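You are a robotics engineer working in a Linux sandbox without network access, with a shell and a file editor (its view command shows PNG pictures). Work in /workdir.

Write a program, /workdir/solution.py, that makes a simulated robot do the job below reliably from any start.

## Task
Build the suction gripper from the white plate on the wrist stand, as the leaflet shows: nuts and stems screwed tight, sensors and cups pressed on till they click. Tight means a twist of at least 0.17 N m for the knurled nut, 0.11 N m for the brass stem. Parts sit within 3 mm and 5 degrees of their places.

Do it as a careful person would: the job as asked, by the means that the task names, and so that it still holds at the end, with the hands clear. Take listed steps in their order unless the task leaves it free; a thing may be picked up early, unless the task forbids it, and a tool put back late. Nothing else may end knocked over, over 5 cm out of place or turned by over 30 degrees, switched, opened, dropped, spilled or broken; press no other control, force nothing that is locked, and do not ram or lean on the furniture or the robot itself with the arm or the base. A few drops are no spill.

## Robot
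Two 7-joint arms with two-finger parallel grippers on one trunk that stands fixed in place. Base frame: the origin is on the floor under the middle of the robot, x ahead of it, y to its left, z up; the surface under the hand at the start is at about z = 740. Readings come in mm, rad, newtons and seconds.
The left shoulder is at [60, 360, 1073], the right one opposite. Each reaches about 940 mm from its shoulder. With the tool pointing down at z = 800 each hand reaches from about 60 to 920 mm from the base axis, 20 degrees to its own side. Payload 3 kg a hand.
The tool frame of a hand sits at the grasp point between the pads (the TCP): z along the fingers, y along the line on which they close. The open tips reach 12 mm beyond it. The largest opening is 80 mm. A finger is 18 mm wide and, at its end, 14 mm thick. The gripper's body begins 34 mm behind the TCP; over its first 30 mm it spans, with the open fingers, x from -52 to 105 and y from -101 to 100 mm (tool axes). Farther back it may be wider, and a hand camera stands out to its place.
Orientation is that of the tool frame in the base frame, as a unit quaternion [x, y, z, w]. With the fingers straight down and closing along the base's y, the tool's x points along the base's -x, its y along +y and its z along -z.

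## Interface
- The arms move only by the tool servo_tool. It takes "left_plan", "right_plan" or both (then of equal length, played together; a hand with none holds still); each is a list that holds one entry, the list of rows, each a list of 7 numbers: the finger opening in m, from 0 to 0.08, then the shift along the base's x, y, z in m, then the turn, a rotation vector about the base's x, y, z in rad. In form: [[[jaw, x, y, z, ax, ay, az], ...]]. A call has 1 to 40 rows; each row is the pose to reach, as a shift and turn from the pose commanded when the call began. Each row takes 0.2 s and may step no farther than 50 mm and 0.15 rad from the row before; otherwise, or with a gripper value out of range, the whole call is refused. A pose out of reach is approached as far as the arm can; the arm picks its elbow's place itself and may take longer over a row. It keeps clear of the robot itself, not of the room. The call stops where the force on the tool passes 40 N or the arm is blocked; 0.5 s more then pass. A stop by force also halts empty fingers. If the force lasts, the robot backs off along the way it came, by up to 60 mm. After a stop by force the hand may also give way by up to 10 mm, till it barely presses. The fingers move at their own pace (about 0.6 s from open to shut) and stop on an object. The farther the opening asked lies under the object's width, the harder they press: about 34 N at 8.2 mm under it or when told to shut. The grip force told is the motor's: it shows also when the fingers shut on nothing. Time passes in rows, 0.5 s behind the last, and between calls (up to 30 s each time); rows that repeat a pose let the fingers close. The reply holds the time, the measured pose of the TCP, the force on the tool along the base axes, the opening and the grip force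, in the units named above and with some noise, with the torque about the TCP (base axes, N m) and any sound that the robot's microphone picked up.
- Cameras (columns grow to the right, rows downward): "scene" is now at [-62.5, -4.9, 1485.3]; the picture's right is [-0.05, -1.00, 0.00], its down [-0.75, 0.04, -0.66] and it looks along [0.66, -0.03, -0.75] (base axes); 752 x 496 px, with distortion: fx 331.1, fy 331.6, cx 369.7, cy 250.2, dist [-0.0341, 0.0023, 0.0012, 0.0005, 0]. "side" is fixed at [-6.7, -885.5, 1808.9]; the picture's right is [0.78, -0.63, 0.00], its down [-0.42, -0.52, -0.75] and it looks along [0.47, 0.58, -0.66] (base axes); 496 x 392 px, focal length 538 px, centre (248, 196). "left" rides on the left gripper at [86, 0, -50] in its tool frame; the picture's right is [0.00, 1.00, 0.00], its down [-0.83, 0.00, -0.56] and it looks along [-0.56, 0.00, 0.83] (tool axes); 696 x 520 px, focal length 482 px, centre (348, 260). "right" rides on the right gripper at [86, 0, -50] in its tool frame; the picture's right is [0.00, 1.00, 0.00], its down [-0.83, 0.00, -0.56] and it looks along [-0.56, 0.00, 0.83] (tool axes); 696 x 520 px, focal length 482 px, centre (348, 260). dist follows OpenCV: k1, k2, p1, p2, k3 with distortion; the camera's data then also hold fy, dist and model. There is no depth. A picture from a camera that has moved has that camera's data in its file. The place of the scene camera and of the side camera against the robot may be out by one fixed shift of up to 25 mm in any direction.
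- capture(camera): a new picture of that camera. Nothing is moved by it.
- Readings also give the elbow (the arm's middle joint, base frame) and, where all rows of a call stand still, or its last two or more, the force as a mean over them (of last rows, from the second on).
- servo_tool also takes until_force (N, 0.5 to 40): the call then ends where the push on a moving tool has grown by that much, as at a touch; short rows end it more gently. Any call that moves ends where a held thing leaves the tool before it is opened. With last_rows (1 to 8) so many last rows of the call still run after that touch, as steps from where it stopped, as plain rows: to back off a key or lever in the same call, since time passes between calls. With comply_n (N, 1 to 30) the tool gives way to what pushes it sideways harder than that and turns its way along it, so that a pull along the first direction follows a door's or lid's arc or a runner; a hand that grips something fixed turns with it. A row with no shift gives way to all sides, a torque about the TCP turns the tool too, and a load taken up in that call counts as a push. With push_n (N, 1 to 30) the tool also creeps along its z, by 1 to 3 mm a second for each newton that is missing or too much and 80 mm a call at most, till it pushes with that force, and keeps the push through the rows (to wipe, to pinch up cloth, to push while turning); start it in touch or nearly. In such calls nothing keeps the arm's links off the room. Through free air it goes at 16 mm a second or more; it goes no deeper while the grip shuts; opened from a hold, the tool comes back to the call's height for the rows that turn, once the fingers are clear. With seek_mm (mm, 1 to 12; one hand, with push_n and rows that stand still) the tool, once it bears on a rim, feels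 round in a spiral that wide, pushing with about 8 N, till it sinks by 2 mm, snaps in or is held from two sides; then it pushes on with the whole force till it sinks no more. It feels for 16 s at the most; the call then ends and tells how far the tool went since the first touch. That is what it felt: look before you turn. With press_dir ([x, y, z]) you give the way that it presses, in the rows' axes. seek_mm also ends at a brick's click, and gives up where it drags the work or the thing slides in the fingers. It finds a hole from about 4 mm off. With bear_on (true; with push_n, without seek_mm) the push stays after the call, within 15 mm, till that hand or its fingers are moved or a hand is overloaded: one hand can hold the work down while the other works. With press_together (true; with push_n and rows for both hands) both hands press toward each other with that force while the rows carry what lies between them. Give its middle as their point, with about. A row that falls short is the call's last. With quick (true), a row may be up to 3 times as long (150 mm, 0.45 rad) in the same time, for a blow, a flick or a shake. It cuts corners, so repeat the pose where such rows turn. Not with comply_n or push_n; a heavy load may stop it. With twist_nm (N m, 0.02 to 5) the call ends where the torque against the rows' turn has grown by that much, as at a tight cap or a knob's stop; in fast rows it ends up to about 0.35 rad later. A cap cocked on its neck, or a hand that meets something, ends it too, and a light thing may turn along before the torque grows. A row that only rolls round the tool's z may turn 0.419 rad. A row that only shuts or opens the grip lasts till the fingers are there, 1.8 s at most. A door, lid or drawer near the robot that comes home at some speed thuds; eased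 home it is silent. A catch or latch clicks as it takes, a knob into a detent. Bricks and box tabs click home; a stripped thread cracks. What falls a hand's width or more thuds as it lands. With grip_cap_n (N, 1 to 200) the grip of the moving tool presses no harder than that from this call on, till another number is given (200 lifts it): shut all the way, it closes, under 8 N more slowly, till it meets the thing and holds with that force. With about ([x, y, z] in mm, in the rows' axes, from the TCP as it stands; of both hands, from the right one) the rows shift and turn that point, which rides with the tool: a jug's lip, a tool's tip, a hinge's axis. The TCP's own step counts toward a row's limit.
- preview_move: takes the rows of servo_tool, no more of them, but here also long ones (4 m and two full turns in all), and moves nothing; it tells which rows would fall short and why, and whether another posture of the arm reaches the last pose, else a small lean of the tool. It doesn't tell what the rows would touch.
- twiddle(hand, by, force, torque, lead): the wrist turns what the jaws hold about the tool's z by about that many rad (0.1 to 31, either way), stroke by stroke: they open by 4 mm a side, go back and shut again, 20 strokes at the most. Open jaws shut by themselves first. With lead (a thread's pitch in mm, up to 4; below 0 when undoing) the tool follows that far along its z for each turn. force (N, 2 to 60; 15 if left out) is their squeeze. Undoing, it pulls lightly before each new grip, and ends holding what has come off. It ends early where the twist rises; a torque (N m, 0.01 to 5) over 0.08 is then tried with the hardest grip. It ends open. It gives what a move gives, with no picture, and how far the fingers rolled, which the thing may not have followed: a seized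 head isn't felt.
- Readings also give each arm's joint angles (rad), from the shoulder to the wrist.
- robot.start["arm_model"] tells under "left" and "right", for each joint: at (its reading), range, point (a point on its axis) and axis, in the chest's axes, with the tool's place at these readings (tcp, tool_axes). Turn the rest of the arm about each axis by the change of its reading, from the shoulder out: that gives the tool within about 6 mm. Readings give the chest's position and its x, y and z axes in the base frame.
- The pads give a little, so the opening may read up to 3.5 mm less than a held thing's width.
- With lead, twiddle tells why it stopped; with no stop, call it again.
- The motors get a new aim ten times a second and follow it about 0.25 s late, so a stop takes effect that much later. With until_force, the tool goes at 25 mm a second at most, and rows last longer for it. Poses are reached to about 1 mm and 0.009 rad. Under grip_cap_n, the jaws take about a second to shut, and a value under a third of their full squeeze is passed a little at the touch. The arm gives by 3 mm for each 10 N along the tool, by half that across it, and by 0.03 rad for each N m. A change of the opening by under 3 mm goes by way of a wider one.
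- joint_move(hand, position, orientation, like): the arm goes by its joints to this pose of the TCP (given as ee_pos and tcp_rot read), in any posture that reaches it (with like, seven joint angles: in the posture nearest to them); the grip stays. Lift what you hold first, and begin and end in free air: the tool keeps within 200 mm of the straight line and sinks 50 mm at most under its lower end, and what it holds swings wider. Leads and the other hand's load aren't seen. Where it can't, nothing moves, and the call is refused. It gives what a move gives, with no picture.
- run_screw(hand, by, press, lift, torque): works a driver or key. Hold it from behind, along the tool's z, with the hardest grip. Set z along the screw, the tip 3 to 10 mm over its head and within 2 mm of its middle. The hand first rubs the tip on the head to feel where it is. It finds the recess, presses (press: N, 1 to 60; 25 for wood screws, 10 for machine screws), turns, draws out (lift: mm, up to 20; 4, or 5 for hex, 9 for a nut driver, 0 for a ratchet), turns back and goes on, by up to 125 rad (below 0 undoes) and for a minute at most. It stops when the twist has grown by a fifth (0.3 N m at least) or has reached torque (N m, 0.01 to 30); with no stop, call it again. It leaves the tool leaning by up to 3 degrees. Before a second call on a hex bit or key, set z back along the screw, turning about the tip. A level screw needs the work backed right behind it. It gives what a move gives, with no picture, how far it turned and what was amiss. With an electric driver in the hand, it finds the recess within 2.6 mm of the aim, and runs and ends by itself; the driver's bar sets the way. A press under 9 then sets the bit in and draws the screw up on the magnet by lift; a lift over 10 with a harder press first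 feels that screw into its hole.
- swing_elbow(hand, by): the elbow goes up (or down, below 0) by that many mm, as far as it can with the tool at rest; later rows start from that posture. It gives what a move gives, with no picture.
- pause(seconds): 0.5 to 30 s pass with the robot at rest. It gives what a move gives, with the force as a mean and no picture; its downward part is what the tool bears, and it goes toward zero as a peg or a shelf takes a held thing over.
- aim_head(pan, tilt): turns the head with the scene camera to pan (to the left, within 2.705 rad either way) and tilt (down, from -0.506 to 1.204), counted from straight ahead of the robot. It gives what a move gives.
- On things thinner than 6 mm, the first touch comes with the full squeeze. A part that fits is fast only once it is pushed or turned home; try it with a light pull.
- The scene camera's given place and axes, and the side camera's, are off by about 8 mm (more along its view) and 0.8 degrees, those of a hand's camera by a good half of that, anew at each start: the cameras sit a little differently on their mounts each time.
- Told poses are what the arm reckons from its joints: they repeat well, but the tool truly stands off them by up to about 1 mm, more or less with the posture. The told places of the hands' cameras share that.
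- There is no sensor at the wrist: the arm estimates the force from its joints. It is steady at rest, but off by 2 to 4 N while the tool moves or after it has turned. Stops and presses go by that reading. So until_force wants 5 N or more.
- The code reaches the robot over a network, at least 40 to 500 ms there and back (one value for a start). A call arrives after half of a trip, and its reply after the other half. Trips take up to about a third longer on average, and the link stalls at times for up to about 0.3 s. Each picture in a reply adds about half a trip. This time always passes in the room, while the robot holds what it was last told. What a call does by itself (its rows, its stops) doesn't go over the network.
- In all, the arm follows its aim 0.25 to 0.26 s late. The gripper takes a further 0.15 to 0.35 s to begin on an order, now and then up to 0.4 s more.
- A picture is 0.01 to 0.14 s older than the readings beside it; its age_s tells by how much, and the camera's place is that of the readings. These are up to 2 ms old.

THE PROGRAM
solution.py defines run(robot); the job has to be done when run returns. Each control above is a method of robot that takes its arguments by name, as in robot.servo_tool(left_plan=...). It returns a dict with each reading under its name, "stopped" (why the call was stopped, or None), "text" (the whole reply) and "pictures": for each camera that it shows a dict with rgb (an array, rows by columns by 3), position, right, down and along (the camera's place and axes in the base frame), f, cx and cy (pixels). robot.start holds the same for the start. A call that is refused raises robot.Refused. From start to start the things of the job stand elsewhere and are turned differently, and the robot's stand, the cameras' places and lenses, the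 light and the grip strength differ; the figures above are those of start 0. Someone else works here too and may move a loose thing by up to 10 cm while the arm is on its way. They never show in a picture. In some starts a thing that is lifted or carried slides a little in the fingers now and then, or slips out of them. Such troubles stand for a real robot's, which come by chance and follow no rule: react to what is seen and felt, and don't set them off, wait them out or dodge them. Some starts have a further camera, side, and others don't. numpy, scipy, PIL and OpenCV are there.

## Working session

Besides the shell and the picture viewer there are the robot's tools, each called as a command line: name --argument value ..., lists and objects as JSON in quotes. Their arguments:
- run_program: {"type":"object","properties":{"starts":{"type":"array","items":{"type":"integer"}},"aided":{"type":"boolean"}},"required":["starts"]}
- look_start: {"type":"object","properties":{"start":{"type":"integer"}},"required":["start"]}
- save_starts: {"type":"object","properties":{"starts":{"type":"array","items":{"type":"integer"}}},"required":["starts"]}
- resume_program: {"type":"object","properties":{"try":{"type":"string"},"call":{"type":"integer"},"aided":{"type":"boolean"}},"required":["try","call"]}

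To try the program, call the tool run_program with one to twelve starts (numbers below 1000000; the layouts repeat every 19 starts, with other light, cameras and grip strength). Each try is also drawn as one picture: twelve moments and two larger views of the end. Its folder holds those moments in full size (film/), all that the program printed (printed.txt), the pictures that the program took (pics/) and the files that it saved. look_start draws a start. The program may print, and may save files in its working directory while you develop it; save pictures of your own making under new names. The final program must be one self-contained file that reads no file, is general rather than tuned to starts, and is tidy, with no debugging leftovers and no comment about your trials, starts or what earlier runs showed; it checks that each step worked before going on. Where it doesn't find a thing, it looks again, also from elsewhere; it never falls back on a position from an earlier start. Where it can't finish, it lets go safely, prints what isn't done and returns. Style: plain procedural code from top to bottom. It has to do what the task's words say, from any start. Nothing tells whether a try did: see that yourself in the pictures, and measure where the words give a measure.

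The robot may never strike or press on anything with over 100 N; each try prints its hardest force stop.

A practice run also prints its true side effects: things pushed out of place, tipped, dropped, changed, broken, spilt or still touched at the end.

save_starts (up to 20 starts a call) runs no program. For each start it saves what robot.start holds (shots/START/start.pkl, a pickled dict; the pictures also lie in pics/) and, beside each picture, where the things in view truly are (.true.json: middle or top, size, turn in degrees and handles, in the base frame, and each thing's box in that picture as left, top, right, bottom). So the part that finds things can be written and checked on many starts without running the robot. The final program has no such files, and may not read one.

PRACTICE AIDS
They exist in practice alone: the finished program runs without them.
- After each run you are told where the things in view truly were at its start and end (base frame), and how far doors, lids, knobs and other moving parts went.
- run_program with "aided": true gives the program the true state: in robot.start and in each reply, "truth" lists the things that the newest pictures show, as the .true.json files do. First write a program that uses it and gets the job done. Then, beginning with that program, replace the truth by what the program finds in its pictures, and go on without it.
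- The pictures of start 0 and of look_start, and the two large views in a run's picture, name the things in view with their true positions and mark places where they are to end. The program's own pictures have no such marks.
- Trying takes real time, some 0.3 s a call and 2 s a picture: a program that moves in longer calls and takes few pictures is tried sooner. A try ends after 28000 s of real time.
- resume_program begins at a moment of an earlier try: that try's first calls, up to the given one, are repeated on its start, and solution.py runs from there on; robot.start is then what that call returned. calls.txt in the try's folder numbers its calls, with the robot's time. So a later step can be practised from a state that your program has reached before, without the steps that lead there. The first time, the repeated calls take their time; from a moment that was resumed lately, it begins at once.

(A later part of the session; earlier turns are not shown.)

```bash
cd /workdir/dev; wc -l src/*; ls; ls ../runs | tail -20
```

```text
  159 src/1_head.py
  209 src/2_pictures.py
  173 src/3_finding.py
  240 src/4_motion.py
  112 src/5_stock.py
  275 src/6_handling.py
  261 src/7_fitting.py
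 1429 total
allmock.sh
build.py
col.py
devhooks.py
ed.py
geo1.py
geo2.py
lib0.py
map.py
mock.py
off.py
show.py
slips.py
src
t1.py
t10.py
t11.py
t12.py
t13.py
t14.py
t15.py
t16.py
t17.py
t18.py
t19.py
t2.py
t3.py
t4.py
t5.py
t6.py
t7.py
t8.py
t9.py
tr.sh
v0.py
x_tight.py
009_start8
009_start9
010_start0
011_start0
011_start13
011_start4
011_start9
012_start0
012_start13
012_start4
012_start9
013_start0
014_start0
014_start13
014_start17
014_start9
015_start20
015_start26
015_start27
015_start28
```

```bash
cd /workdir/dev; cat src/1_*.py src/7_*.py
```

```text
"""Builds the suction gripper on the wrist stand in the leaflet's order: spacer, plate, nuts, stems, sensors, cups.

Lengths are in mm and angles in rad, in the base frame. A thing is a dict with its kind, the place "p" of the middle
of its foot and its axes "R". A hand's pose is (x, y, z, yaw, pitch): the fingers always close along a level line,
yaw is counted on without wrapping, and a pitch above 0 leans the hand over to the side of its camera.
"""
import cv2
import numpy as np
from scipy.ndimage import map_coordinates
from scipy.optimize import least_squares
from scipy.spatial import ConvexHull
from scipy.spatial.transform import Rotation

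TABLE = 740.0
HIGH_UP = TABLE + 280
SIDE = {"left": 1, "right": -1}
UP = np.array([0.0, 0.0, 1.0])
CAMERA_IN_TOOL = np.array([86.0, 0.0, -50.0])
CAMERA_AXES_IN_TOOL = np.array([[0, 1, 0], [-0.8269, 0, -0.5623], [-0.5623, 0, 0.8269]])

# All that is known of the robot and the bench; run() fills it in.
cell = {}


class Setback(Exception):
    """A step did not work out; the bench is looked over and the step is tried again."""


# ---------------------------------------------------------------------------------------------------------------------
# The shapes of the things, each a list of convex pieces in the thing's own frame
# ---------------------------------------------------------------------------------------------------------------------

def lathe(*profile, sides=32, x=0.0, y=0.0):
    """The corners of a round piece with the given (radius, height) profile."""
    angles = np.arange(sides) * 2 * np.pi / sides
    return np.array([[x + r * np.cos(a), y + r * np.sin(a), z] for r, z in profile for a in angles])


def slab(length, width, *heights):
    return np.array([[i * length / 2, j * width / 2, z] for i in (-1, 1) for j in (-1, 1) for z in heights])


STUDS = (-26, 26)
FLANGE_TOP, STUD_TOP = 50.0, 88.0
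SHAPES = {
    "stand": [slab(140, 100, 0, 10), lathe((27, 10), (27, 38)), lathe((40, 38), (40, FLANGE_TOP))]
             + [lathe((3.9, FLANGE_TOP), (3.9, STUD_TOP - 1), (3, STUD_TOP), x=x) for x in STUDS],
    "leaflet": [np.vstack([slab(420, 193, 0), slab(420, 4, 265)])],
    "holder": [slab(160, 104, 0, 17)],
    "rest": [slab(200, 14, 0, 4)] + [slab(12, 70, 0, 12) + [x, 0, 0] for x in (-104, 104)],
    "spacer": [np.vstack([slab(90, 48, 1.5, 16.5), slab(87.5, 45.5, 0, 18)])],
    "plate": [slab(380, 56, 0, 8)],
    "nut": [lathe((11.2, 0), (12, 1), (12, 13), (11.2, 14))],
    "stem": [lathe((4.2, 0), (4.9, 1), (4.9, 7)), lathe((10.9, 7), (10.9, 24), sides=6),
             lathe((4.5, 24), (4.5, 32), (3.3, 34))],
    "sensor": [lathe((5.2, 0), (6, 1), (6, 10.5)), lathe((8, 10.5), (8, 34)), lathe((7.5, 34), (7.5, 44), (6.7, 45))],
    "cup": [lathe((10.5, 0), (10.5, 12)), lathe((10.5, 12), (17.5, 16), (17.5, 18), (11, 22)),
            lathe((11, 22), (19, 29), (19, 30))],
}
HOLES = {
    "spacer": [lathe((4.8, 18), x=x) for x in STUDS],
    "plate": [lathe((r, 8), x=side * x) for x, r in ((26, 4.75), (85, 5.65), (125, 6.65), (165, 5.65))
              for side in (-1, 1)],
}
SCREWS = [lathe((6, 10), (5.3, 16), x=x, y=y) for x in (-56, 56) for y in (-36, 36)]
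# What marks an empty seat, in the frame of the part that is to sit there: the stud or the hole's rim.
SEAT_MARKS = {"nut": [([lathe((3.9, 1), (3.9, 11), (3, 12))], "rgb")], "stem": [([lathe((5.65, 7))], "dark")],
              "sensor": [([lathe((6.65, 10.5))], "dark")]}
COLOUR = {"leaflet": "not green", "rest": "black", "spacer": "blue", "nut": "black", "stem": "brass",
          "sensor": "orange", "cup": "black"}
# Where along the plate the small parts go.
SEATS = {"nut": STUDS, "stem": (-165, -85, 85, 165), "sensor": (-125, 125), "cup": (-165, -85, 85, 165)}
STEPS = [("spacer", 0), ("plate", 0)] + [(kind, offset) for kind in SEATS for offset in SEATS[kind]]
# For each part: the height over its foot at which it is held and its width there; then the height over the bench of
# its foot when it is home, and how far over that it meets its seat and has entered it.
GRIP_HEIGHT = {"spacer": 15, "plate": 9, "nut": 15, "stem": 22, "sensor": 32, "cup": 25}
LYING_GRIP = {"nut": 7, "stem": 17, "sensor": 33, "cup": 23}
WIDTH = {"spacer": 48, "plate": 56, "nut": 24, "stem": 21, "sensor": 16, "cup": 37}
HOME = {"spacer": 50, "plate": 68, "nut": 76, "stem": 69, "sensor": 65.5, "cup": 92}
MEETS = {"spacer": 38, "plate": 20, "nut": 12, "stem": 7, "sensor": 10.5, "cup": 11}
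ENTERED = {"spacer": 2, "plate": 2, "nut": 10, "stem": 5.3, "sensor": 9.3, "cup": 9.7}
# The twist in N m that counts as tight, and the turns that it takes at least to get there.
TIGHT = {"nut": 0.17, "stem": 0.11}
TURNS = {"nut": 6.6, "stem": 3.0}
LEAD = 1.25
# The ways in which a small part can rest: the tilt of its axis and the height of its foot.
RESTS = {"nut": [(0, 0), (np.pi / 2, 11.5)], "stem": [(0, 0), (np.pi / 2, 9.5)], "sensor": [(0, 0), (np.pi / 2, 8)],
         "cup": [(0, 0), (np.pi, 30), (1.45, 15.3), (1.16, 9.6)]}


def turned(yaw, tilt=0.0):
    """Axes that are tilted about y and then turned about z."""
    c, s, ct, st = np.cos(yaw), np.sin(yaw), np.cos(tilt), np.sin(tilt)
    return np.array([[c * ct, -s, c * st], [s * ct, c, s * st], [-st, 0, ct]])


def make(kind, place, axes):
    return {"kind": kind, "p": np.array(place, float), "R": axes, "fitted": False}


def placed(thing, points):
    return np.asarray(points, float) @ thing["R"].T + thing["p"]


def seen_from(frame, thing):
    """The thing in the frame's own axes."""
    return dict(thing, p=(thing["p"] - frame["p"]) @ frame["R"], R=frame["R"].T @ thing["R"])


def carried_by(frame, thing):
    return dict(thing, p=placed(frame, thing["p"]), R=frame["R"] @ thing["R"])


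def heading(thing):
    return np.arctan2(-thing["R"][0, 1], thing["R"][1, 1])


def tilt_of(thing):
    return np.arccos(np.clip(thing["R"][2, 2], -1, 1))


def upright(thing):
    return tilt_of(thing) < 0.12


def height_of(kind):
    return SHAPES[kind][-1][:, 2].max()


def middle(thing):
    return placed(thing, UP * height_of(thing["kind"]) / 2)


def things_of(*kinds):
    return [thing for thing in cell["things"] if thing["kind"] in kinds]


def loose(*kinds):
    return [thing for thing in things_of(*kinds) if not thing["fitted"]]


def others(thing):
    return [other for other in cell["things"] if other is not thing]


def the(kind):
    if not things_of(kind):
        raise Setback(f"the {kind} is not to be seen")
    return things_of(kind)[0]


def wrapped(angle, period=2 * np.pi):
    return (angle + period / 2) % period - period / 2


def span(vector):
    return np.linalg.norm(vector, axis=-1)


# ---------------------------------------------------------------------------------------------------------------------
# Fitting the parts
# ---------------------------------------------------------------------------------------------------------------------

def choose_hand(seat):
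    """The hand for a seat, and its pose with the part home."""
    kind, options = seat["kind"], []
    points = obstacles(cell["things"], seat["p"])
    for hand in SIDE:
        detour = 0 if ways_to_hold(filter(upright, loose(kind)), [hand], True) else 8
        for quarter in range(-6, 7, 1 if kind in SEATS else 2):
            pose = np.append(placed(seat, UP * GRIP_HEIGHT[kind]), [heading(seat) + quarter * np.pi / 2, 0])
            gap = clearance(pose, opening_for(kind), points[points[:, 2] > pose[2] - 13] if kind in SEATS else points[:0])
            if gap > 3 or kind == "nut":
                options.append((2 * strain(hand, pose) + abs(winding(hand, pose)) + detour + 2 * (hand != cell["hand"])
                                + (0 if kind == "nut" else 100 / min(gap, 12)), hand, pose))
    for cost, hand, pose in sorted(options, key=lambda option: option[0]):
        if cost < np.inf:
            work_with(hand)
            if can_reach(hand, *path_over(pose_of(hand), pose, cell["things"])):
                return hand, pose
    raise Setback(f"no hand reaches the place of the {kind}")


def look_at_seat(hand, pose, kind):
    cell["jaw"][hand] = opening_for(kind)
    return look_closely(hand, pose, above=0 if kind in SEATS else 40)


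def measure_seat(views, kind, offset):
    """The part as it is to sit, by what the views show of the stand, the plate or the stem that takes it."""
    if kind == "cup":
        stem = part_on(seat_of("stem", offset), views)
        if not stem:
            raise Setback("the stem for the cup is not to be seen")
        stem = dict(stem, p=np.append(stem["p"][:2], TABLE + HOME["stem"]), R=turned(heading(stem)))
        stem, share = fit(views, stem, features_of(stem), [2, 2, 0.2, 0, 0, 0.1], (1.5, 1))
        seat = make(kind, placed(stem, (HOME[kind] - HOME["stem"]) * UP), seat_of(kind)["R"])
    elif kind in SEATS:
        plate, fitted = the("plate"), [thing for thing in things_of(*SEATS) if thing["fitted"]]
        holes = [rim for rim in HOLES["plate"]
                 if all(span(placed(plate, rim.mean(axis=0)) - thing["p"]) > 20 for thing in fitted)]
        plate = fit(views, plate, coloured("plate") + [(holes, "dark")], [2, 2, 0.5, 0, 0, 0.01], (4, 2, 1))[0]
        seat = make(kind, placed(plate, [offset, 0, HOME[kind] - HOME["plate"]]), plate["R"])
        trace("  plate", brief(seat))  # DEV
        seat, share = fit(views, seat, SEAT_MARKS[kind], [1, 1, 0.2, 0, 0, 0], (2, 1, 0.7))
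    else:
        stand, share = fit(views, the("stand"), features_of(the("stand")), [3, 3, 0, 0, 0, 0.03], (4, 2, 1))
        seat = make(kind, placed(stand, UP * HOME[kind]), stand["R"])
    if share < 0.2:
        raise Setback(f"the place of the {kind} is not to be seen")
    trace("SEAT", brief(seat), round(share, 2))  # DEV
    return seat


def part_on(seat, views):
    """The part that the views show on this seat, or None."""
    kind, found = seat["kind"], []
    for lift in np.arange(0, MEETS[kind] + 1, 3.5):
        for yaw in (0, 0.35, 0.7) if kind == "stem" else (0,):
            guess = dict(make(kind, seat["p"] + lift * UP, turned(heading(seat) + yaw)), fitted=True)
            lean = 0.02 if kind in SEATS else 0.005
            part, share = fit(views, guess, features_of(guess), [2, 2, 2, lean, lean, 0.2], (3, 1.5, 1))
            found.append(dict(part, score=share if kind in HOLES else (2 * likeness(views, part) + share) / 3))
    part = max(found, key=lambda thing: thing["score"])
    trace("ON SEAT", brief(part), "off", part["p"] - seat["p"])  # DEV
    return part if part["score"] > 0.42 else None


def height_over(hand, seat):
    return carried_by(tool_of(hand), cell["load"])["p"][2] - seat["p"][2]


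def bring_over(hand, pose, seat):
    """Brings the load from the front to just over its seat."""
    kind = seat["kind"]
    pose = np.append(pose[:3], [pose[3] + wrapped(heading(seat) - pose[3], np.pi / 2), 0])
    if kind in SEATS:
        in_front = np.array([pose[0] - 150, pose[1], pose_of(hand)[2], *pose[3:]])
        move(hand, *route(pose_of(hand), in_front, WIDTH[kind], cell["things"], cell["load"])[:2])
    travel(hand, raised(pose, MEETS[kind] + 22))
    if not check_load(hand):
        raise Setback(f"the {kind} has slid in the fingers")
    if kind in HOLES:
        pose[3] += wrapped(heading(seat) - heading(carried_by(tool_at(pose), cell["load"])), np.pi)
    pose[:3] += seat["p"] - carried_by(tool_at(pose), cell["load"])["p"]
    move(hand, raised(pose, MEETS[kind] + 4), pace=15)


def insert(hand, seat):
    """Lowers the load till it has entered its seat, feeling for the way in if need be."""
    kind = seat["kind"]
    move(hand, raised(pose_of(hand), -1.5 - height_over(hand, seat)), pace=4 if kind in HOLES else 2.5, until_force=8)
    trace("TOUCH", kind, carried_by(tool_of(hand), cell["load"])["p"] - seat["p"])  # DEV
    for search in ({}, {"seek_mm": 4}):
        if height_over(hand, seat) > ENTERED[kind]:
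            send(hand, np.zeros((6, 6)), push_n=8, **search)
            trace("PUSHED", kind, search, carried_by(tool_of(hand), cell["load"])["p"] - seat["p"])  # DEV
    if height_over(hand, seat) > ENTERED[kind]:
        note_part(None)
        raise Setback(f"the {kind} does not go in")
    note_part(dict(carried_by(tool_of(hand), cell["load"]), fitted=True))


def note_part(part):
    """Keeps the part that is on the present seat, or None."""
    cell["things"] = others(cell["part"]) + ([part] if part else [])
    cell["part"] = part


def press_home(hand, seat):
    """Presses the load down, harder each time, till it clicks; if nothing was heard, it has to stand a light pull."""
    for force in (12, 17, 23, 30):
        if not clicked():
            move(hand, raised(pose_of(hand), -MEETS[seat["kind"]] - force / 2), pace=1.2, until_force=force)
            trace("PRESS", force, carried_by(tool_of(hand), cell["load"])["p"] - seat["p"], cell["heard"])  # DEV
    if not clicked():
        move(hand, raised(pose_of(hand), 6), pace=1.2, until_force=6)
        if not cell["reply"]["stopped"] or height_over(hand, seat) > 2:
            raise Setback(f"the {seat['kind']} did not click")


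def clicked():
    return "snap" in cell["heard"] or "click" in cell["heard"]


def room_to_roll(hand):
    """How far the hand can turn clockwise and back, with a margin."""
    return np.abs(cell["reply"][f"{hand} joints allow a turn about the tool's z of"]) - 0.2


def spin(hand, angle):
    """Turns what the fingers hold clockwise; returns how far the hand went."""
    room = room_to_roll(hand)[0]
    roll(hand, min(angle, room), twist_nm=1.5)
    return room - room_to_roll(hand)[0]


def wrench(hand, kind):
    """Turns the part with a hard grip till it stands still and its edges prise the fingers apart.

    Returns the twist that it bore then, which is what the reading drops by on letting go; None if it kept turning.
    """
    set_jaw(hand, 0, grip_cap_n=32)
    openings = [reading(hand, "opening")]
    while len(openings) < 10 and openings[-1] < min(openings) + 0.6:
        spin(hand, 0.15)
        openings.append(reading(hand, "opening"))
    twist = reading(hand, "ft_torque")[2]
    set_jaw(hand, WIDTH[kind] + 9)
    trace("WRENCH", kind, np.array(openings), round(twist - reading(hand, "ft_torque")[2], 2))  # DEV
    return twist - reading(hand, "ft_torque")[2] if openings[-1] >= min(openings) + 0.6 else None


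def screw_tight(hand, seat):
    """Runs the load down its thread with a light grip, stroke by stroke, and then tightens it."""
    kind = seat["kind"]
    turns = spin(hand, 3.5) / (2 * np.pi)
    let_go(hand, WIDTH[kind] + 9, 4)
    for _ in range(int(TURNS[kind]) + 8):
        roll(hand, -room_to_roll(hand)[1])
        height = GRIP_HEIGHT[kind] + 1 + max(TURNS[kind] - turns, 0)
        move(hand, np.append(seat["p"] + height * UP, [pose_of(hand)[3], 0]))
        while turns > TURNS[kind] and room_to_roll(hand)[0] > 1.4:
            twist = wrench(hand, kind)
            if twist is None:
                break
            if twist > TIGHT[kind] + 0.06:
                return
        set_jaw(hand, 0, grip_cap_n=8)
        turns += spin(hand, 7) / (2 * np.pi)
        set_jaw(hand, WIDTH[kind] + 9)
    raise Setback(f"the {kind} does not get tight")


def fit_part(kind, offset):
    """Puts one part in its place, makes it fast and checks how it sits; one that is there already is gripped anew."""
    make_room()
    if cell["part"]:
        hand, pose, seat = cell["seat"]
        cell["jaw"][hand] = opening_for(kind)
        grasp = np.append(placed(cell["part"], UP * GRIP_HEIGHT[kind]), pose[3:])
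        grasp[2] = max(grasp[2], pose[2])
        travel(hand, raised(grasp, 50))
        move(hand, grasp, until_force=12)
        cell["load"] = held_by(tool_of(hand), cell["part"])
        set_jaw(hand, 0, grip_cap_n=8 if kind in TIGHT else 200)
    else:
        hand, pose = choose_hand(seat_of(kind, offset))
        seat = measure_seat(look_at_seat(hand, pose, kind), kind, offset)
        fetch(hand, kind)
        cell["seat"], cell["heard"] = (hand, pose, seat), ""
        bring_over(hand, pose, seat)
    insert(hand, seat)
    if kind in TIGHT:
        screw_tight(hand, seat)
    elif kind in SEATS:
        press_home(hand, seat)
    let_go(hand, opening_for(kind))
    part = part_on(seat, look_at_seat(hand, pose, kind))
    if not part or abs(part["p"] - seat["p"]).max() > 2.8 or tilt_of(part) > np.radians(5):
        raise Setback(f"the {kind} does not sit right")
    note_part(part)
    cell["part"] = cell["seat"] = None


def clear_hand():
    """After a setback: sets down what the hand carries, or lets go of what sits on the stand, and draws back."""
    hand, load = cell["hand"], cell["load"]
    if load and not cell["part"] and reading(hand, "opening") > 5:
        move(hand, raised(pose_of(hand), 50), pace=15, until_force=25)
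        start = pose_of(hand)
        for pose in unlike(ways_to_put(hand, load, start, start[4], [hand], cell["things"]), 10):
            if can_reach(hand, *path_over(start, pose, cell["things"], load)):
                return put_down(hand, pose)
        move(hand, raised(start, TABLE + 14 - start[2]), until_force=7)
    if pose_of(hand)[2] < HIGH_UP:
        let_go(hand, min(max(cell["jaw"][hand], reading(hand, "opening") + 10), 80))
    cell["load"] = None


def recover():
    """Frees the hand and looks whether the part that it was fitting has stayed on its seat."""
    clear_hand()
    if cell["seat"]:
        hand, pose, seat = cell["seat"]
        note_part(part_on(seat, look_at_seat(hand, pose, seat["kind"])))
        cell["seat"] = cell["part"] and cell["seat"]


def run(robot):
    start = robot.start
    cell.update(robot=robot, reply=start, arms=start["arm_model"], things=[], tint={}, heard="", hand="left",
                load=None, seat=None, part=None, inspected=(None, None, None), mount={hand: np.zeros(6) for hand in SIDE},
                offsets={hand: [] for hand in SIDE}, jaw={hand: 80.0 for hand in SIDE})
    cell["aim"] = {hand: tool_of(hand) for hand in SIDE}
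    steps, setbacks = STEPS, 0
    steps = dev_start(steps)  # DEV
    while steps and setbacks < 8:
        try:
            if setbacks:
                recover()
            if setbacks or not cell["things"]:
                survey()
            dev_step(steps)  # DEV
            fit_part(*steps[0])
            steps, setbacks = steps[1:], 0
        except (Setback, robot.Refused) as setback:
            print(f"Setback with the {steps[0][0]}: {setback}")
            dev_setback(setback)  # DEV
            setbacks += 1
    try:
        if steps:
            clear_hand()
        park(cell["hand"])
    except (Setback, robot.Refused) as setback:
        print(f"The hand could not be drawn clear: {setback}")
    if steps:
        print("Not done:", ", ".join(f"{kind} at {offset} mm" for kind, offset in steps))
    else:
        print("The suction gripper is built.")
```

```bash
cd /workdir/dev; cat src/2_*.py src/3_*.py
```

```text
# ---------------------------------------------------------------------------------------------------------------------
# Pictures
# ---------------------------------------------------------------------------------------------------------------------

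def ramp(values, none, full):
    return np.clip((values - none) / (full - none), 0, 1)


def make_view(hand, picture):
    """A hand camera's picture with its geometry and one map for each colour, judged against the bench's green."""
    rgb = picture["rgb"].astype(np.float32)
    if hand not in cell["tint"]:
        green = (rgb[..., 1] > 1.1 * rgb[..., 0]) & (rgb[..., 1] > rgb[..., 2])
        if green.mean() < 0.05:
            raise Setback("the bench is not to be seen")
        cell["tint"][hand] = np.median(rgb[green], axis=0)
    rgb /= cell["tint"][hand]
    smooth = cv2.GaussianBlur(rgb, (0, 0), 0.9) + 0.02
    light = smooth[..., 1]
    red, blue = smooth[..., 0] / light, smooth[..., 2] / light
    warm = ramp(blue, 0.85, 0.6) * ramp(light, 0.1, 0.2)
    plain = ramp(red, 1.08, 1.22) * ramp(blue, 0.85, 1.0)
    green = ramp(red, 1.22, 1.08) * ramp(blue, 0.65, 0.85) * ramp(blue, 1.5, 1.25) * ramp(light, 0.15, 0.3)
    left, _, right = np.linalg.svd(np.array([picture["right"], picture["down"], picture["along"]], float))
    return mounted({
        "hand": hand, "told_eye": np.array(picture["position"], float), "told_axes": left @ right,
        "f": picture["f"], "centre": np.array([picture["cx"], picture["cy"]]) - 0.5,
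        "rgb": cv2.GaussianBlur(rgb, (0, 0), 0.6), "light": light, "dark": -light,
        "green": green, "not green": 1 - green,
        "grey": plain * ramp(light, 0.4, 0.6),
        "black": np.maximum(plain * ramp(light, 0.85, 0.65), ramp(light, 0.48, 0.3) * (1 - warm)),
        "brass": warm * ramp(red, 2.15, 1.9),
        "orange": ramp(red, 1.6, 2.1) * ramp(blue, 1.0, 0.8),
        "blue": ramp(blue / red, 1.4, 2.0),
    }, cell["mount"][hand])


def mounted(view, mount):
    """The view with its camera shifted and turned on the mount; "floor" is the row where the fingers begin."""
    view = dict(view, eye=view["told_eye"] + mount[:3] @ view["told_axes"],
                axes=Rotation.from_rotvec(mount[3:]).as_matrix() @ view["told_axes"])
    tips = view["told_eye"] + ([9, 0, 12] - CAMERA_IN_TOOL) @ CAMERA_AXES_IN_TOOL.T @ view["told_axes"]
    view["floor"] = min(project(view, tips)[1] - (8 if mount.any() else 50), len(view["light"]) - 2)
    return view


def project(view, points):
    local = (points - view["eye"]) @ view["axes"].T
    return local[..., :2] / np.maximum(local[..., 2:], 5) * view["f"] + view["centre"]


def on_level(view, pixels, z):
    """Where the rays through the pixels meet the height z."""
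    rays = (np.asarray(pixels) - view["centre"]) / view["f"] @ view["axes"][:2] + view["axes"][2]
    return view["eye"] + rays * (z - view["eye"][2]) / np.minimum(rays[..., 2:], -0.01)


def pixels_per_mm(view, point):
    return view["f"] / max((point - view["eye"]) @ view["axes"][2], 5)


def in_sight(view, pixels):
    return ((pixels > 2) & (pixels < [view["light"].shape[1] - 3, view["floor"]])).all(axis=-1)


def sample(image, pixels):
    if image.ndim == 3:
        return np.stack([sample(image[..., i], pixels) for i in range(3)], axis=-1)
    return map_coordinates(image, [pixels[..., 1], pixels[..., 0]], order=1, mode="nearest")


def hull(view, corners):
    """The corners on a convex piece's outline, in order, and their pixels."""
    pixels = project(view, corners)
    order = cv2.convexHull(pixels.astype(np.float32), returnPoints=False).ravel()
    return corners[order], pixels[order]


def within(polygon, pixels):
    sides = np.roll(polygon, -1, axis=0) - polygon
    offsets = pixels[:, None] - polygon
    return (sides[:, 0] * offsets[..., 1] >= sides[:, 1] * offsets[..., 0]).all(axis=1)


def outline(view, thing, pieces):
    """Points on the visible outline of the thing's pieces, in its own frame, with the picture's outward normals."""
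    hulls = [hull(view, placed(thing, piece)) for piece in pieces]
    points, normals = [], []
    for corners, polygon in hulls:
        sides = np.roll(polygon, -1, axis=0) - polygon
        ends = np.cumsum(span(sides))
        count = int(np.clip(ends[-1] / 3, 16, 90))
        along = (np.arange(count) + 0.5) * ends[-1] / count
        side = np.searchsorted(ends, along)
        share = ((ends[side] - along) / span(sides[side]))[:, None]
        point = share * corners[side] + (1 - share) * np.roll(corners, -1, axis=0)[side]
        normal = sides[side, ::-1] * [1, -1] / span(sides[side])[:, None]
        outside = project(view, point) + normal
        seen = in_sight(view, outside)
        for cover in (other for _, other in hulls if other is not polygon):
            seen &= ~within(cover, outside)
        points.append((point[seen] - thing["p"]) @ thing["R"])
        normals.append(normal[seen])
    return np.vstack(points), np.vstack(normals)


def edge_offsets(image, pixels, normals, reach):
    """How far along each normal the strongest edge lies, and its strength; a colour map has to fall outward."""
    steps = np.linspace(-reach, reach, 2 * int(reach * 2) + 3)
    line = pixels[:, None] + normals[:, None] * steps[:, None]
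    fall = sample(image, line - 0.8 * normals[:, None]) - sample(image, line + 0.8 * normals[:, None])
    fall = span(fall) if image.ndim == 3 else fall
    best = (fall * (1 - 0.4 * (steps / reach) ** 2)).argmax(axis=1)
    strength = fall[np.arange(len(best)), best]
    weights = np.maximum(fall - 0.6 * strength[:, None], 0) * (abs(steps - steps[best, None]) < 1.5) + 1e-9
    return weights @ steps / weights.sum(axis=1), strength


def fit(views, thing, features, slack, reaches, frame=np.eye(3)):
    """Shifts and turns a thing till its outlines lie on the pictures' edges.

    features: (pieces, name of the image) pairs. slack: the likely shift along and turn about each axis of the frame.
    reaches: how far to search in each round. Returns the moved thing and the share of the outline that met an edge.
    """
    thing, moved, share = dict(thing), np.zeros(6), 0.0
    prior = np.diag(1 / np.maximum(slack, 1e-6) ** 2)
    for reach in reaches:
        pivot, slopes, offsets, strengths, widths = middle(thing), [], [], [], []
        for view in views:
            for pieces, image in features:
                local, normals = outline(view, thing, pieces)
                if len(local) == 0:
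                    continue
                points = placed(thing, local)
                pixels = project(view, points)
                width = max(reach * pixels_per_mm(view, points.mean(axis=0)), 1.5)
                offset, strength = edge_offsets(view[image], pixels, normals, width)
                slope = np.stack([((project(view, points + 0.1 * axis) - pixels) * normals).sum(axis=1) / 0.1
                                  for axis in np.eye(3)], axis=1)
                slopes.append(np.hstack([slope @ frame, np.cross(points - pivot, slope) @ frame]))
                offsets.append(offset)
                strengths.append(ramp(strength, 0.04, 0.15))
                widths.append(np.full(len(offset), width))
        if not slopes:
            return thing, 0.0
        slopes, offsets, strengths, widths = map(np.concatenate, (slopes, offsets, strengths, widths))
        step = np.zeros(6)
        for scale in (1.0, 0.5, 0.3, 0.2, 0.2):
            weights = 0.3 * strengths / (1 + ((offsets - slopes @ step) / np.maximum(scale * widths, 0.6)) ** 2)
            step = np.linalg.solve(slopes.T * weights @ slopes + prior, slopes.T * weights @ offsets - prior @ moved)
        moved += step
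        turn = Rotation.from_rotvec(frame @ step[3:]).as_matrix()
        thing.update(p=pivot + frame @ step[:3] + turn @ (thing["p"] - pivot), R=turn @ thing["R"])
        share = np.mean((abs(offsets - slopes @ step) < np.maximum(1.2, 0.45 * widths / max(reach, 1))) & (strengths > 0.3))
    return thing, share


def silhouette(view, thing, pieces, corner=(0, 0), size=None):
    mask = np.zeros(view["light"].shape if size is None else size[::-1], np.uint8)
    for piece in pieces:
        cv2.fillConvexPoly(mask, np.round((hull(view, placed(thing, piece))[1] - corner) * 8).astype(np.int32), 1,
                           shift=3)
    return mask


def grown(mask, pixels):
    return cv2.dilate(mask, cv2.getStructuringElement(cv2.MORPH_ELLIPSE, (2 * int(pixels) + 1,) * 2))


def shown(kind, fitted=False):
    """The pieces of a thing that show well. On the plate, a sensor's foot is sunk and a stem's flats mirror it."""
    if fitted and kind == "stem":
        return [lathe((10.9, 23), (9.9, 24), sides=6), SHAPES[kind][2]]
    return SHAPES[kind][1:] if fitted and kind == "sensor" else SHAPES[kind]


def coloured(kind, tilt=0.0, fitted=False):
    """A thing's pieces with the colours that they show; a sensor's body mostly mirrors the green bench."""
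    if kind == "sensor":
        body = [piece * [0.85, 0.85, 1] for piece in SHAPES[kind][:2]]
        return [(SHAPES[kind][2:], "orange")] + ([(body, "grey")] if tilt > 1 else [])
    return [(SHAPES[kind][2:3] if kind == "stand" else shown(kind, fitted), COLOUR.get(kind, "grey"))]


def contrast(view, thing, pieces, colour):
    """The share of a colour inside the pieces' silhouette less that just outside; None if they are out of sight."""
    pixels = project(view, placed(thing, np.vstack(pieces)))
    if not in_sight(view, pixels).all():
        return None
    rim = max(2.5 * pixels_per_mm(view, thing["p"]), 2)
    low, high = np.maximum(pixels.min(axis=0) - rim - 1, 0).astype(int), (pixels.max(axis=0) + rim + 2).astype(int)
    patch = view[colour][low[1]:high[1], low[0]:high[0]]
    inside = silhouette(view, thing, pieces, low, patch.shape[::-1])
    around = grown(inside, rim) > inside
    if colour == "orange" and (view["eye"] - placed(thing, 34 * UP)) @ thing["R"][:, 2] < 0:
        inside &= 1 - silhouette(view, thing, SHAPES["sensor"][:2], low, patch.shape[::-1])
    return patch[inside > 0].mean() - patch[around].mean() if inside.any() else None


def likeness(views, thing):
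    """How well a thing matches the better half of the views that show its place, from 0 to 1."""
    means = []
    for pieces, colour in coloured(thing["kind"], tilt_of(thing), thing["fitted"]):
        scores = [contrast(view, thing, pieces, colour) for view in views]
        scores = sorted((score for score in scores if score is not None), reverse=True)
        means.append(np.mean(scores[:len(scores) // 2 + 1]) if scores else 0.0)
    return np.mean(means)


# ---------------------------------------------------------------------------------------------------------------------
# Finding the things
# ---------------------------------------------------------------------------------------------------------------------

# Charts are level maps of the bench, with x along their columns and y along their rows.
CHART_CORNER, CHART_SIZE, CHART_STEP = np.array([250.0, -800.0]), (450, 800), 2.0


def on_chart(points):
    return (np.asarray(points)[..., :2] - CHART_CORNER) / CHART_STEP


def chart(views, colour, z):
    """A colour at the height z, as the mean over the views that show each place."""
    total, count = np.zeros((2, *CHART_SIZE[::-1]), np.float32)
    for view in views:
        lens = np.array([[view["f"], 0, view["centre"][0]], [0, view["f"], view["centre"][1]], [0, 0, 1]])
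        level = np.column_stack([np.eye(3, 2) * CHART_STEP, np.append(CHART_CORNER, z) - view["eye"]])
        image = view[colour][:int(view["floor"])]
        for layer, source in ((total, image), (count, np.ones_like(image))):
            layer += cv2.warpPerspective(source, lens @ view["axes"] @ level, CHART_SIZE,
                                         flags=cv2.INTER_LINEAR | cv2.WARP_INVERSE_MAP)
    return total / np.maximum(count, 1)


def footprint(thing, pieces):
    mask = np.zeros(CHART_SIZE[::-1], np.uint8)
    for piece in pieces:
        corners = np.round(on_chart(placed(thing, piece)) * 8).astype(np.int32)
        cv2.fillConvexPoly(mask, cv2.convexHull(corners), 1, shift=3)
    return mask


def find_bench(views):
    green = cv2.erode((chart(views, "green", TABLE) > 0.6).astype(np.uint8), np.ones((5, 5)))
    patches = cv2.findContours(green, cv2.RETR_EXTERNAL, cv2.CHAIN_APPROX_SIMPLE)[0]
    if not patches:
        raise Setback("the bench is not to be seen")
    return cv2.fillConvexPoly(np.zeros_like(green), cv2.convexHull(max(patches, key=cv2.contourArea)), 1)


def matches(image, pieces, hidden, yaw):
    """For each place on a chart, the colour inside the pieces' footprint less that around it, where not hidden."""
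    centre, half = np.array(CHART_SIZE) // 2, int(span(np.vstack(pieces)[:, :2]).max() / CHART_STEP) + 8
    model = make("model", [*(CHART_CORNER + centre * CHART_STEP), 0], turned(yaw))
    window = np.s_[centre[1] - half:centre[1] + half + 1, centre[0] - half:centre[0] + half + 1]
    inside = footprint(model, pieces)[window]
    around = grown(inside, 5) > footprint(model, pieces + hidden)[window]
    return cv2.filter2D(image, -1, inside / inside.sum() - around / around.sum(), borderType=cv2.BORDER_CONSTANT)


def features_of(thing):
    """The outlines by which a thing is placed finely."""
    kind = thing["kind"]
    if kind == "stand":
        return [([lathe((40, FLANGE_TOP - 0.5))], "rgb"), (SHAPES[kind][3:], "rgb"), (SHAPES[kind][:3], "rgb"),
                (SCREWS, "grey")]
    open_holes = kind == "plate" or kind == "spacer" and not thing["fitted"]
    edges = (HOLES[kind], "dark") if open_holes else (shown(kind, thing["fitted"]), "rgb")
    return coloured(kind, tilt_of(thing), thing["fitted"]) + [edges]


def find_large(views, kind, support=TABLE):
    """The best match for a large thing, or None. Of the leaflet, only the strip at its front edge is charted truly."""
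    pieces, colour = coloured(kind)[0]
    pieces, hidden = ([slab(420, 50, 0) + [0, 71.5, 0]], pieces) if kind == "leaflet" else (pieces, [])
    image = chart(views, colour, support + pieces[0][:, 2].max()) * cell["bench"]
    for other in things_of("plate", "holder", "stand") if kind != "spacer" else []:
        image *= 1 - footprint(other, SHAPES[other["kind"]])
    yaws = np.radians(np.arange(0, 180, 3))
    peaks = [cv2.minMaxLoc(matches(image, pieces, hidden, yaw)) for yaw in (yaws[:1] if kind == "stand" else yaws)]
    best = np.argmax([peak[1] for peak in peaks])
    _, score, _, (column, row) = peaks[best]
    if score < 0.45:
        return None
    if kind == "stand":
        image = cv2.getRectSubPix(chart(views, "grey", support + 13), (101, 101), (column, row))
        best = np.argmax([matches(image, SCREWS, [], yaw)[48:53, 48:53].max() for yaw in yaws])
    thing = make(kind, [*(CHART_CORNER + np.array([column, row]) * CHART_STEP), support], turned(yaws[best]))
    return dict(fit(views, thing, features_of(thing), [10, 10, 0, 0, 0, 0.1], (8, 4, 3))[0], score=score)


def solve_mount(views, plate):
    """The camera's true seat on the hand, from views of the plate; also the error that is left, in pixels."""
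    holes = np.array([rim.mean(axis=0) for rim in HOLES["plate"]])
    sightings = []
    for view in views:
        rough = fit([view], plate, coloured("plate"), [10, 10, 5, 0.01, 0.01, 0.03], (18, 10, 4))[0]
        dark = (view["light"] < 0.6 * np.median(view["light"][silhouette(view, rough, SHAPES["plate"]) > 0]))
        _, _, stats, blobs = cv2.connectedComponentsWithStats(dark.astype(np.uint8))
        for hole, rim in zip(holes, HOLES["plate"]):
            place = placed(rough, hole)
            spots = on_level(view, blobs, place[2])
            areas = stats[:, 4] / pixels_per_mm(view, place) ** 2
            spots = spots[(span(spots - place) < 16) & (areas > 35) & (areas < 260)]
            if len(spots) == 1 and in_sight(view, project(view, spots[0] + 1.3 * (rim - hole))).all():
                seen, share = fit([view], dict(rough, p=rough["p"] + spots[0] - place), [([rim], "dark")],
                                  [3, 3, 0, 0, 0, 0], (1.5, 1))
                if share > 0.6:
                    sightings.append((view, hole, project(view, placed(seen, hole))))
    if len({id(view) for view, _, _ in sightings}) < len(views) or len(sightings) < 3 * len(views):
        return np.zeros(6), np.inf

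    def errors(guess):
        shifted = make("plate", plate["p"] + [*guess[6:8], 0], turned(heading(plate) + guess[8]))
        return np.concatenate([project(mounted(view, guess[:6]), placed(shifted, hole)) - pixel
                               for view, hole, pixel in sightings] + [guess[:3] / 15, guess[3:6] / 0.02])

    result = least_squares(errors, np.zeros(9), x_scale=[1, 1, 1, 0.005, 0.005, 0.005, 1, 1, 0.005], loss="soft_l1")
    return result.x[:6], np.sqrt(np.mean(result.fun[:-6] ** 2))


def supports(place):
    """The heights of what a part could rest on at this place."""
    heights = [TABLE]
    for thing in things_of("stand", "holder", "plate", "spacer"):
        piece = SHAPES[thing["kind"]][0]
        if (abs((place - thing["p"]) @ thing["R"])[:2] < piece.max(axis=0)[:2]).all():
            heights.append(thing["p"][2] + piece[:, 2].max())
    return heights


def settled(views, thing, reaches, give=0.0, lean=0.0):
    """A small part fitted to the views as it rests, with its score; give and lean: the slack of height and tilt."""
    turning = 0.3 if thing["kind"] == "stem" or abs(thing["R"][2, 2]) < 0.9 else 0
    thing, share = fit(views, thing, features_of(thing), [5, 5, give, lean, lean, turning], reaches)
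    return dict(thing, score=(2 * likeness(views, thing) + share) / 3 - 0.05 * (tilt_of(thing) > 0.5))


def explain(views, view, pixel, kinds):
    """The small part that best accounts for a patch of colour, or None."""
    levels = {level for z in (0, 25, 50, 75, 100) for level in supports(on_level(view, pixel, TABLE + z))}
    guesses = []
    for kind in kinds:
        centre = np.vstack(coloured(kind)[0][0]).mean(axis=0)
        for (tilt, foot), level in ((rest, level) for rest in RESTS[kind] for level in levels):
            for yaw in np.arange(0, 6.28, np.pi / 12) if np.sin(tilt) > 0.1 else (0, 0.5) if kind == "stem" else (0,):
                lift = turned(yaw, tilt) @ centre
                guess = make(kind, on_level(view, pixel, level + foot + lift[2]) - lift, turned(yaw, tilt))
                if level in supports(middle(guess)):
                    guesses.append((likeness(views, guess), guess))
    guesses.sort(key=lambda pair: -pair[0])
    fitted = [settled(views, guess, (4, 2, 1.5)) for score, guess in guesses[:12]
              if score > max(0.25, guesses[0][0] - 0.15)]
    return max((thing for thing in fitted if thing["score"] > 0.4), key=lambda thing: thing["score"], default=None)


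def find_small(views):
    """Adds the small parts that the views show and that are not known yet."""
    patches = []
    for view, colour in ((view, colour) for view in views for colour in ("black", "brass", "orange")):
        scale = pixels_per_mm(view, on_level(view, view["centre"], TABLE))
        mask = cv2.morphologyEx((view[colour][:int(view["floor"])] > 0.5).astype(np.uint8), cv2.MORPH_CLOSE,
                                np.ones((int(2 * scale) | 1,) * 2))
        for thing in things_of("rest", "stand") if colour == "black" else []:
            pieces = SHAPES["rest"] if thing["kind"] == "rest" else SHAPES["stand"][1:2]
            mask &= 1 - grown(silhouette(view, thing, pieces), scale)[:len(mask)]
        mask = grown(1 - grown(1 - mask, 2.5 * scale), 2.5 * scale)
        _, _, stats, centres = cv2.connectedComponentsWithStats(mask)
        for area, pixel in zip(stats[1:, 4], centres[1:]):
            place = on_level(view, pixel, TABLE + 15)
            if area > (200 if colour == "black" else 70) * pixels_per_mm(view, place) ** 2 \
                    and sample(cell["bench"], on_chart(place[None]))[0]:
                patches.append((span(pixel - view["centre"] + [0, 80]), view, colour, pixel))
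    for _, view, colour, pixel in sorted(patches, key=lambda patch: patch[0]):
        known = [thing for thing in things_of(*SEATS) if COLOUR[thing["kind"]] == colour] + things_of("leaflet")
        if not any(within(hull(view, placed(thing, np.vstack(SHAPES[thing["kind"]])))[1], pixel[None])
                   for thing in known):
            part = explain(views, view, pixel, [kind for kind in SEATS if COLOUR[kind] == colour])
            if part and all(span(middle(part) - middle(thing)) > 14 for thing in known):
                cell["things"].append(part)
```

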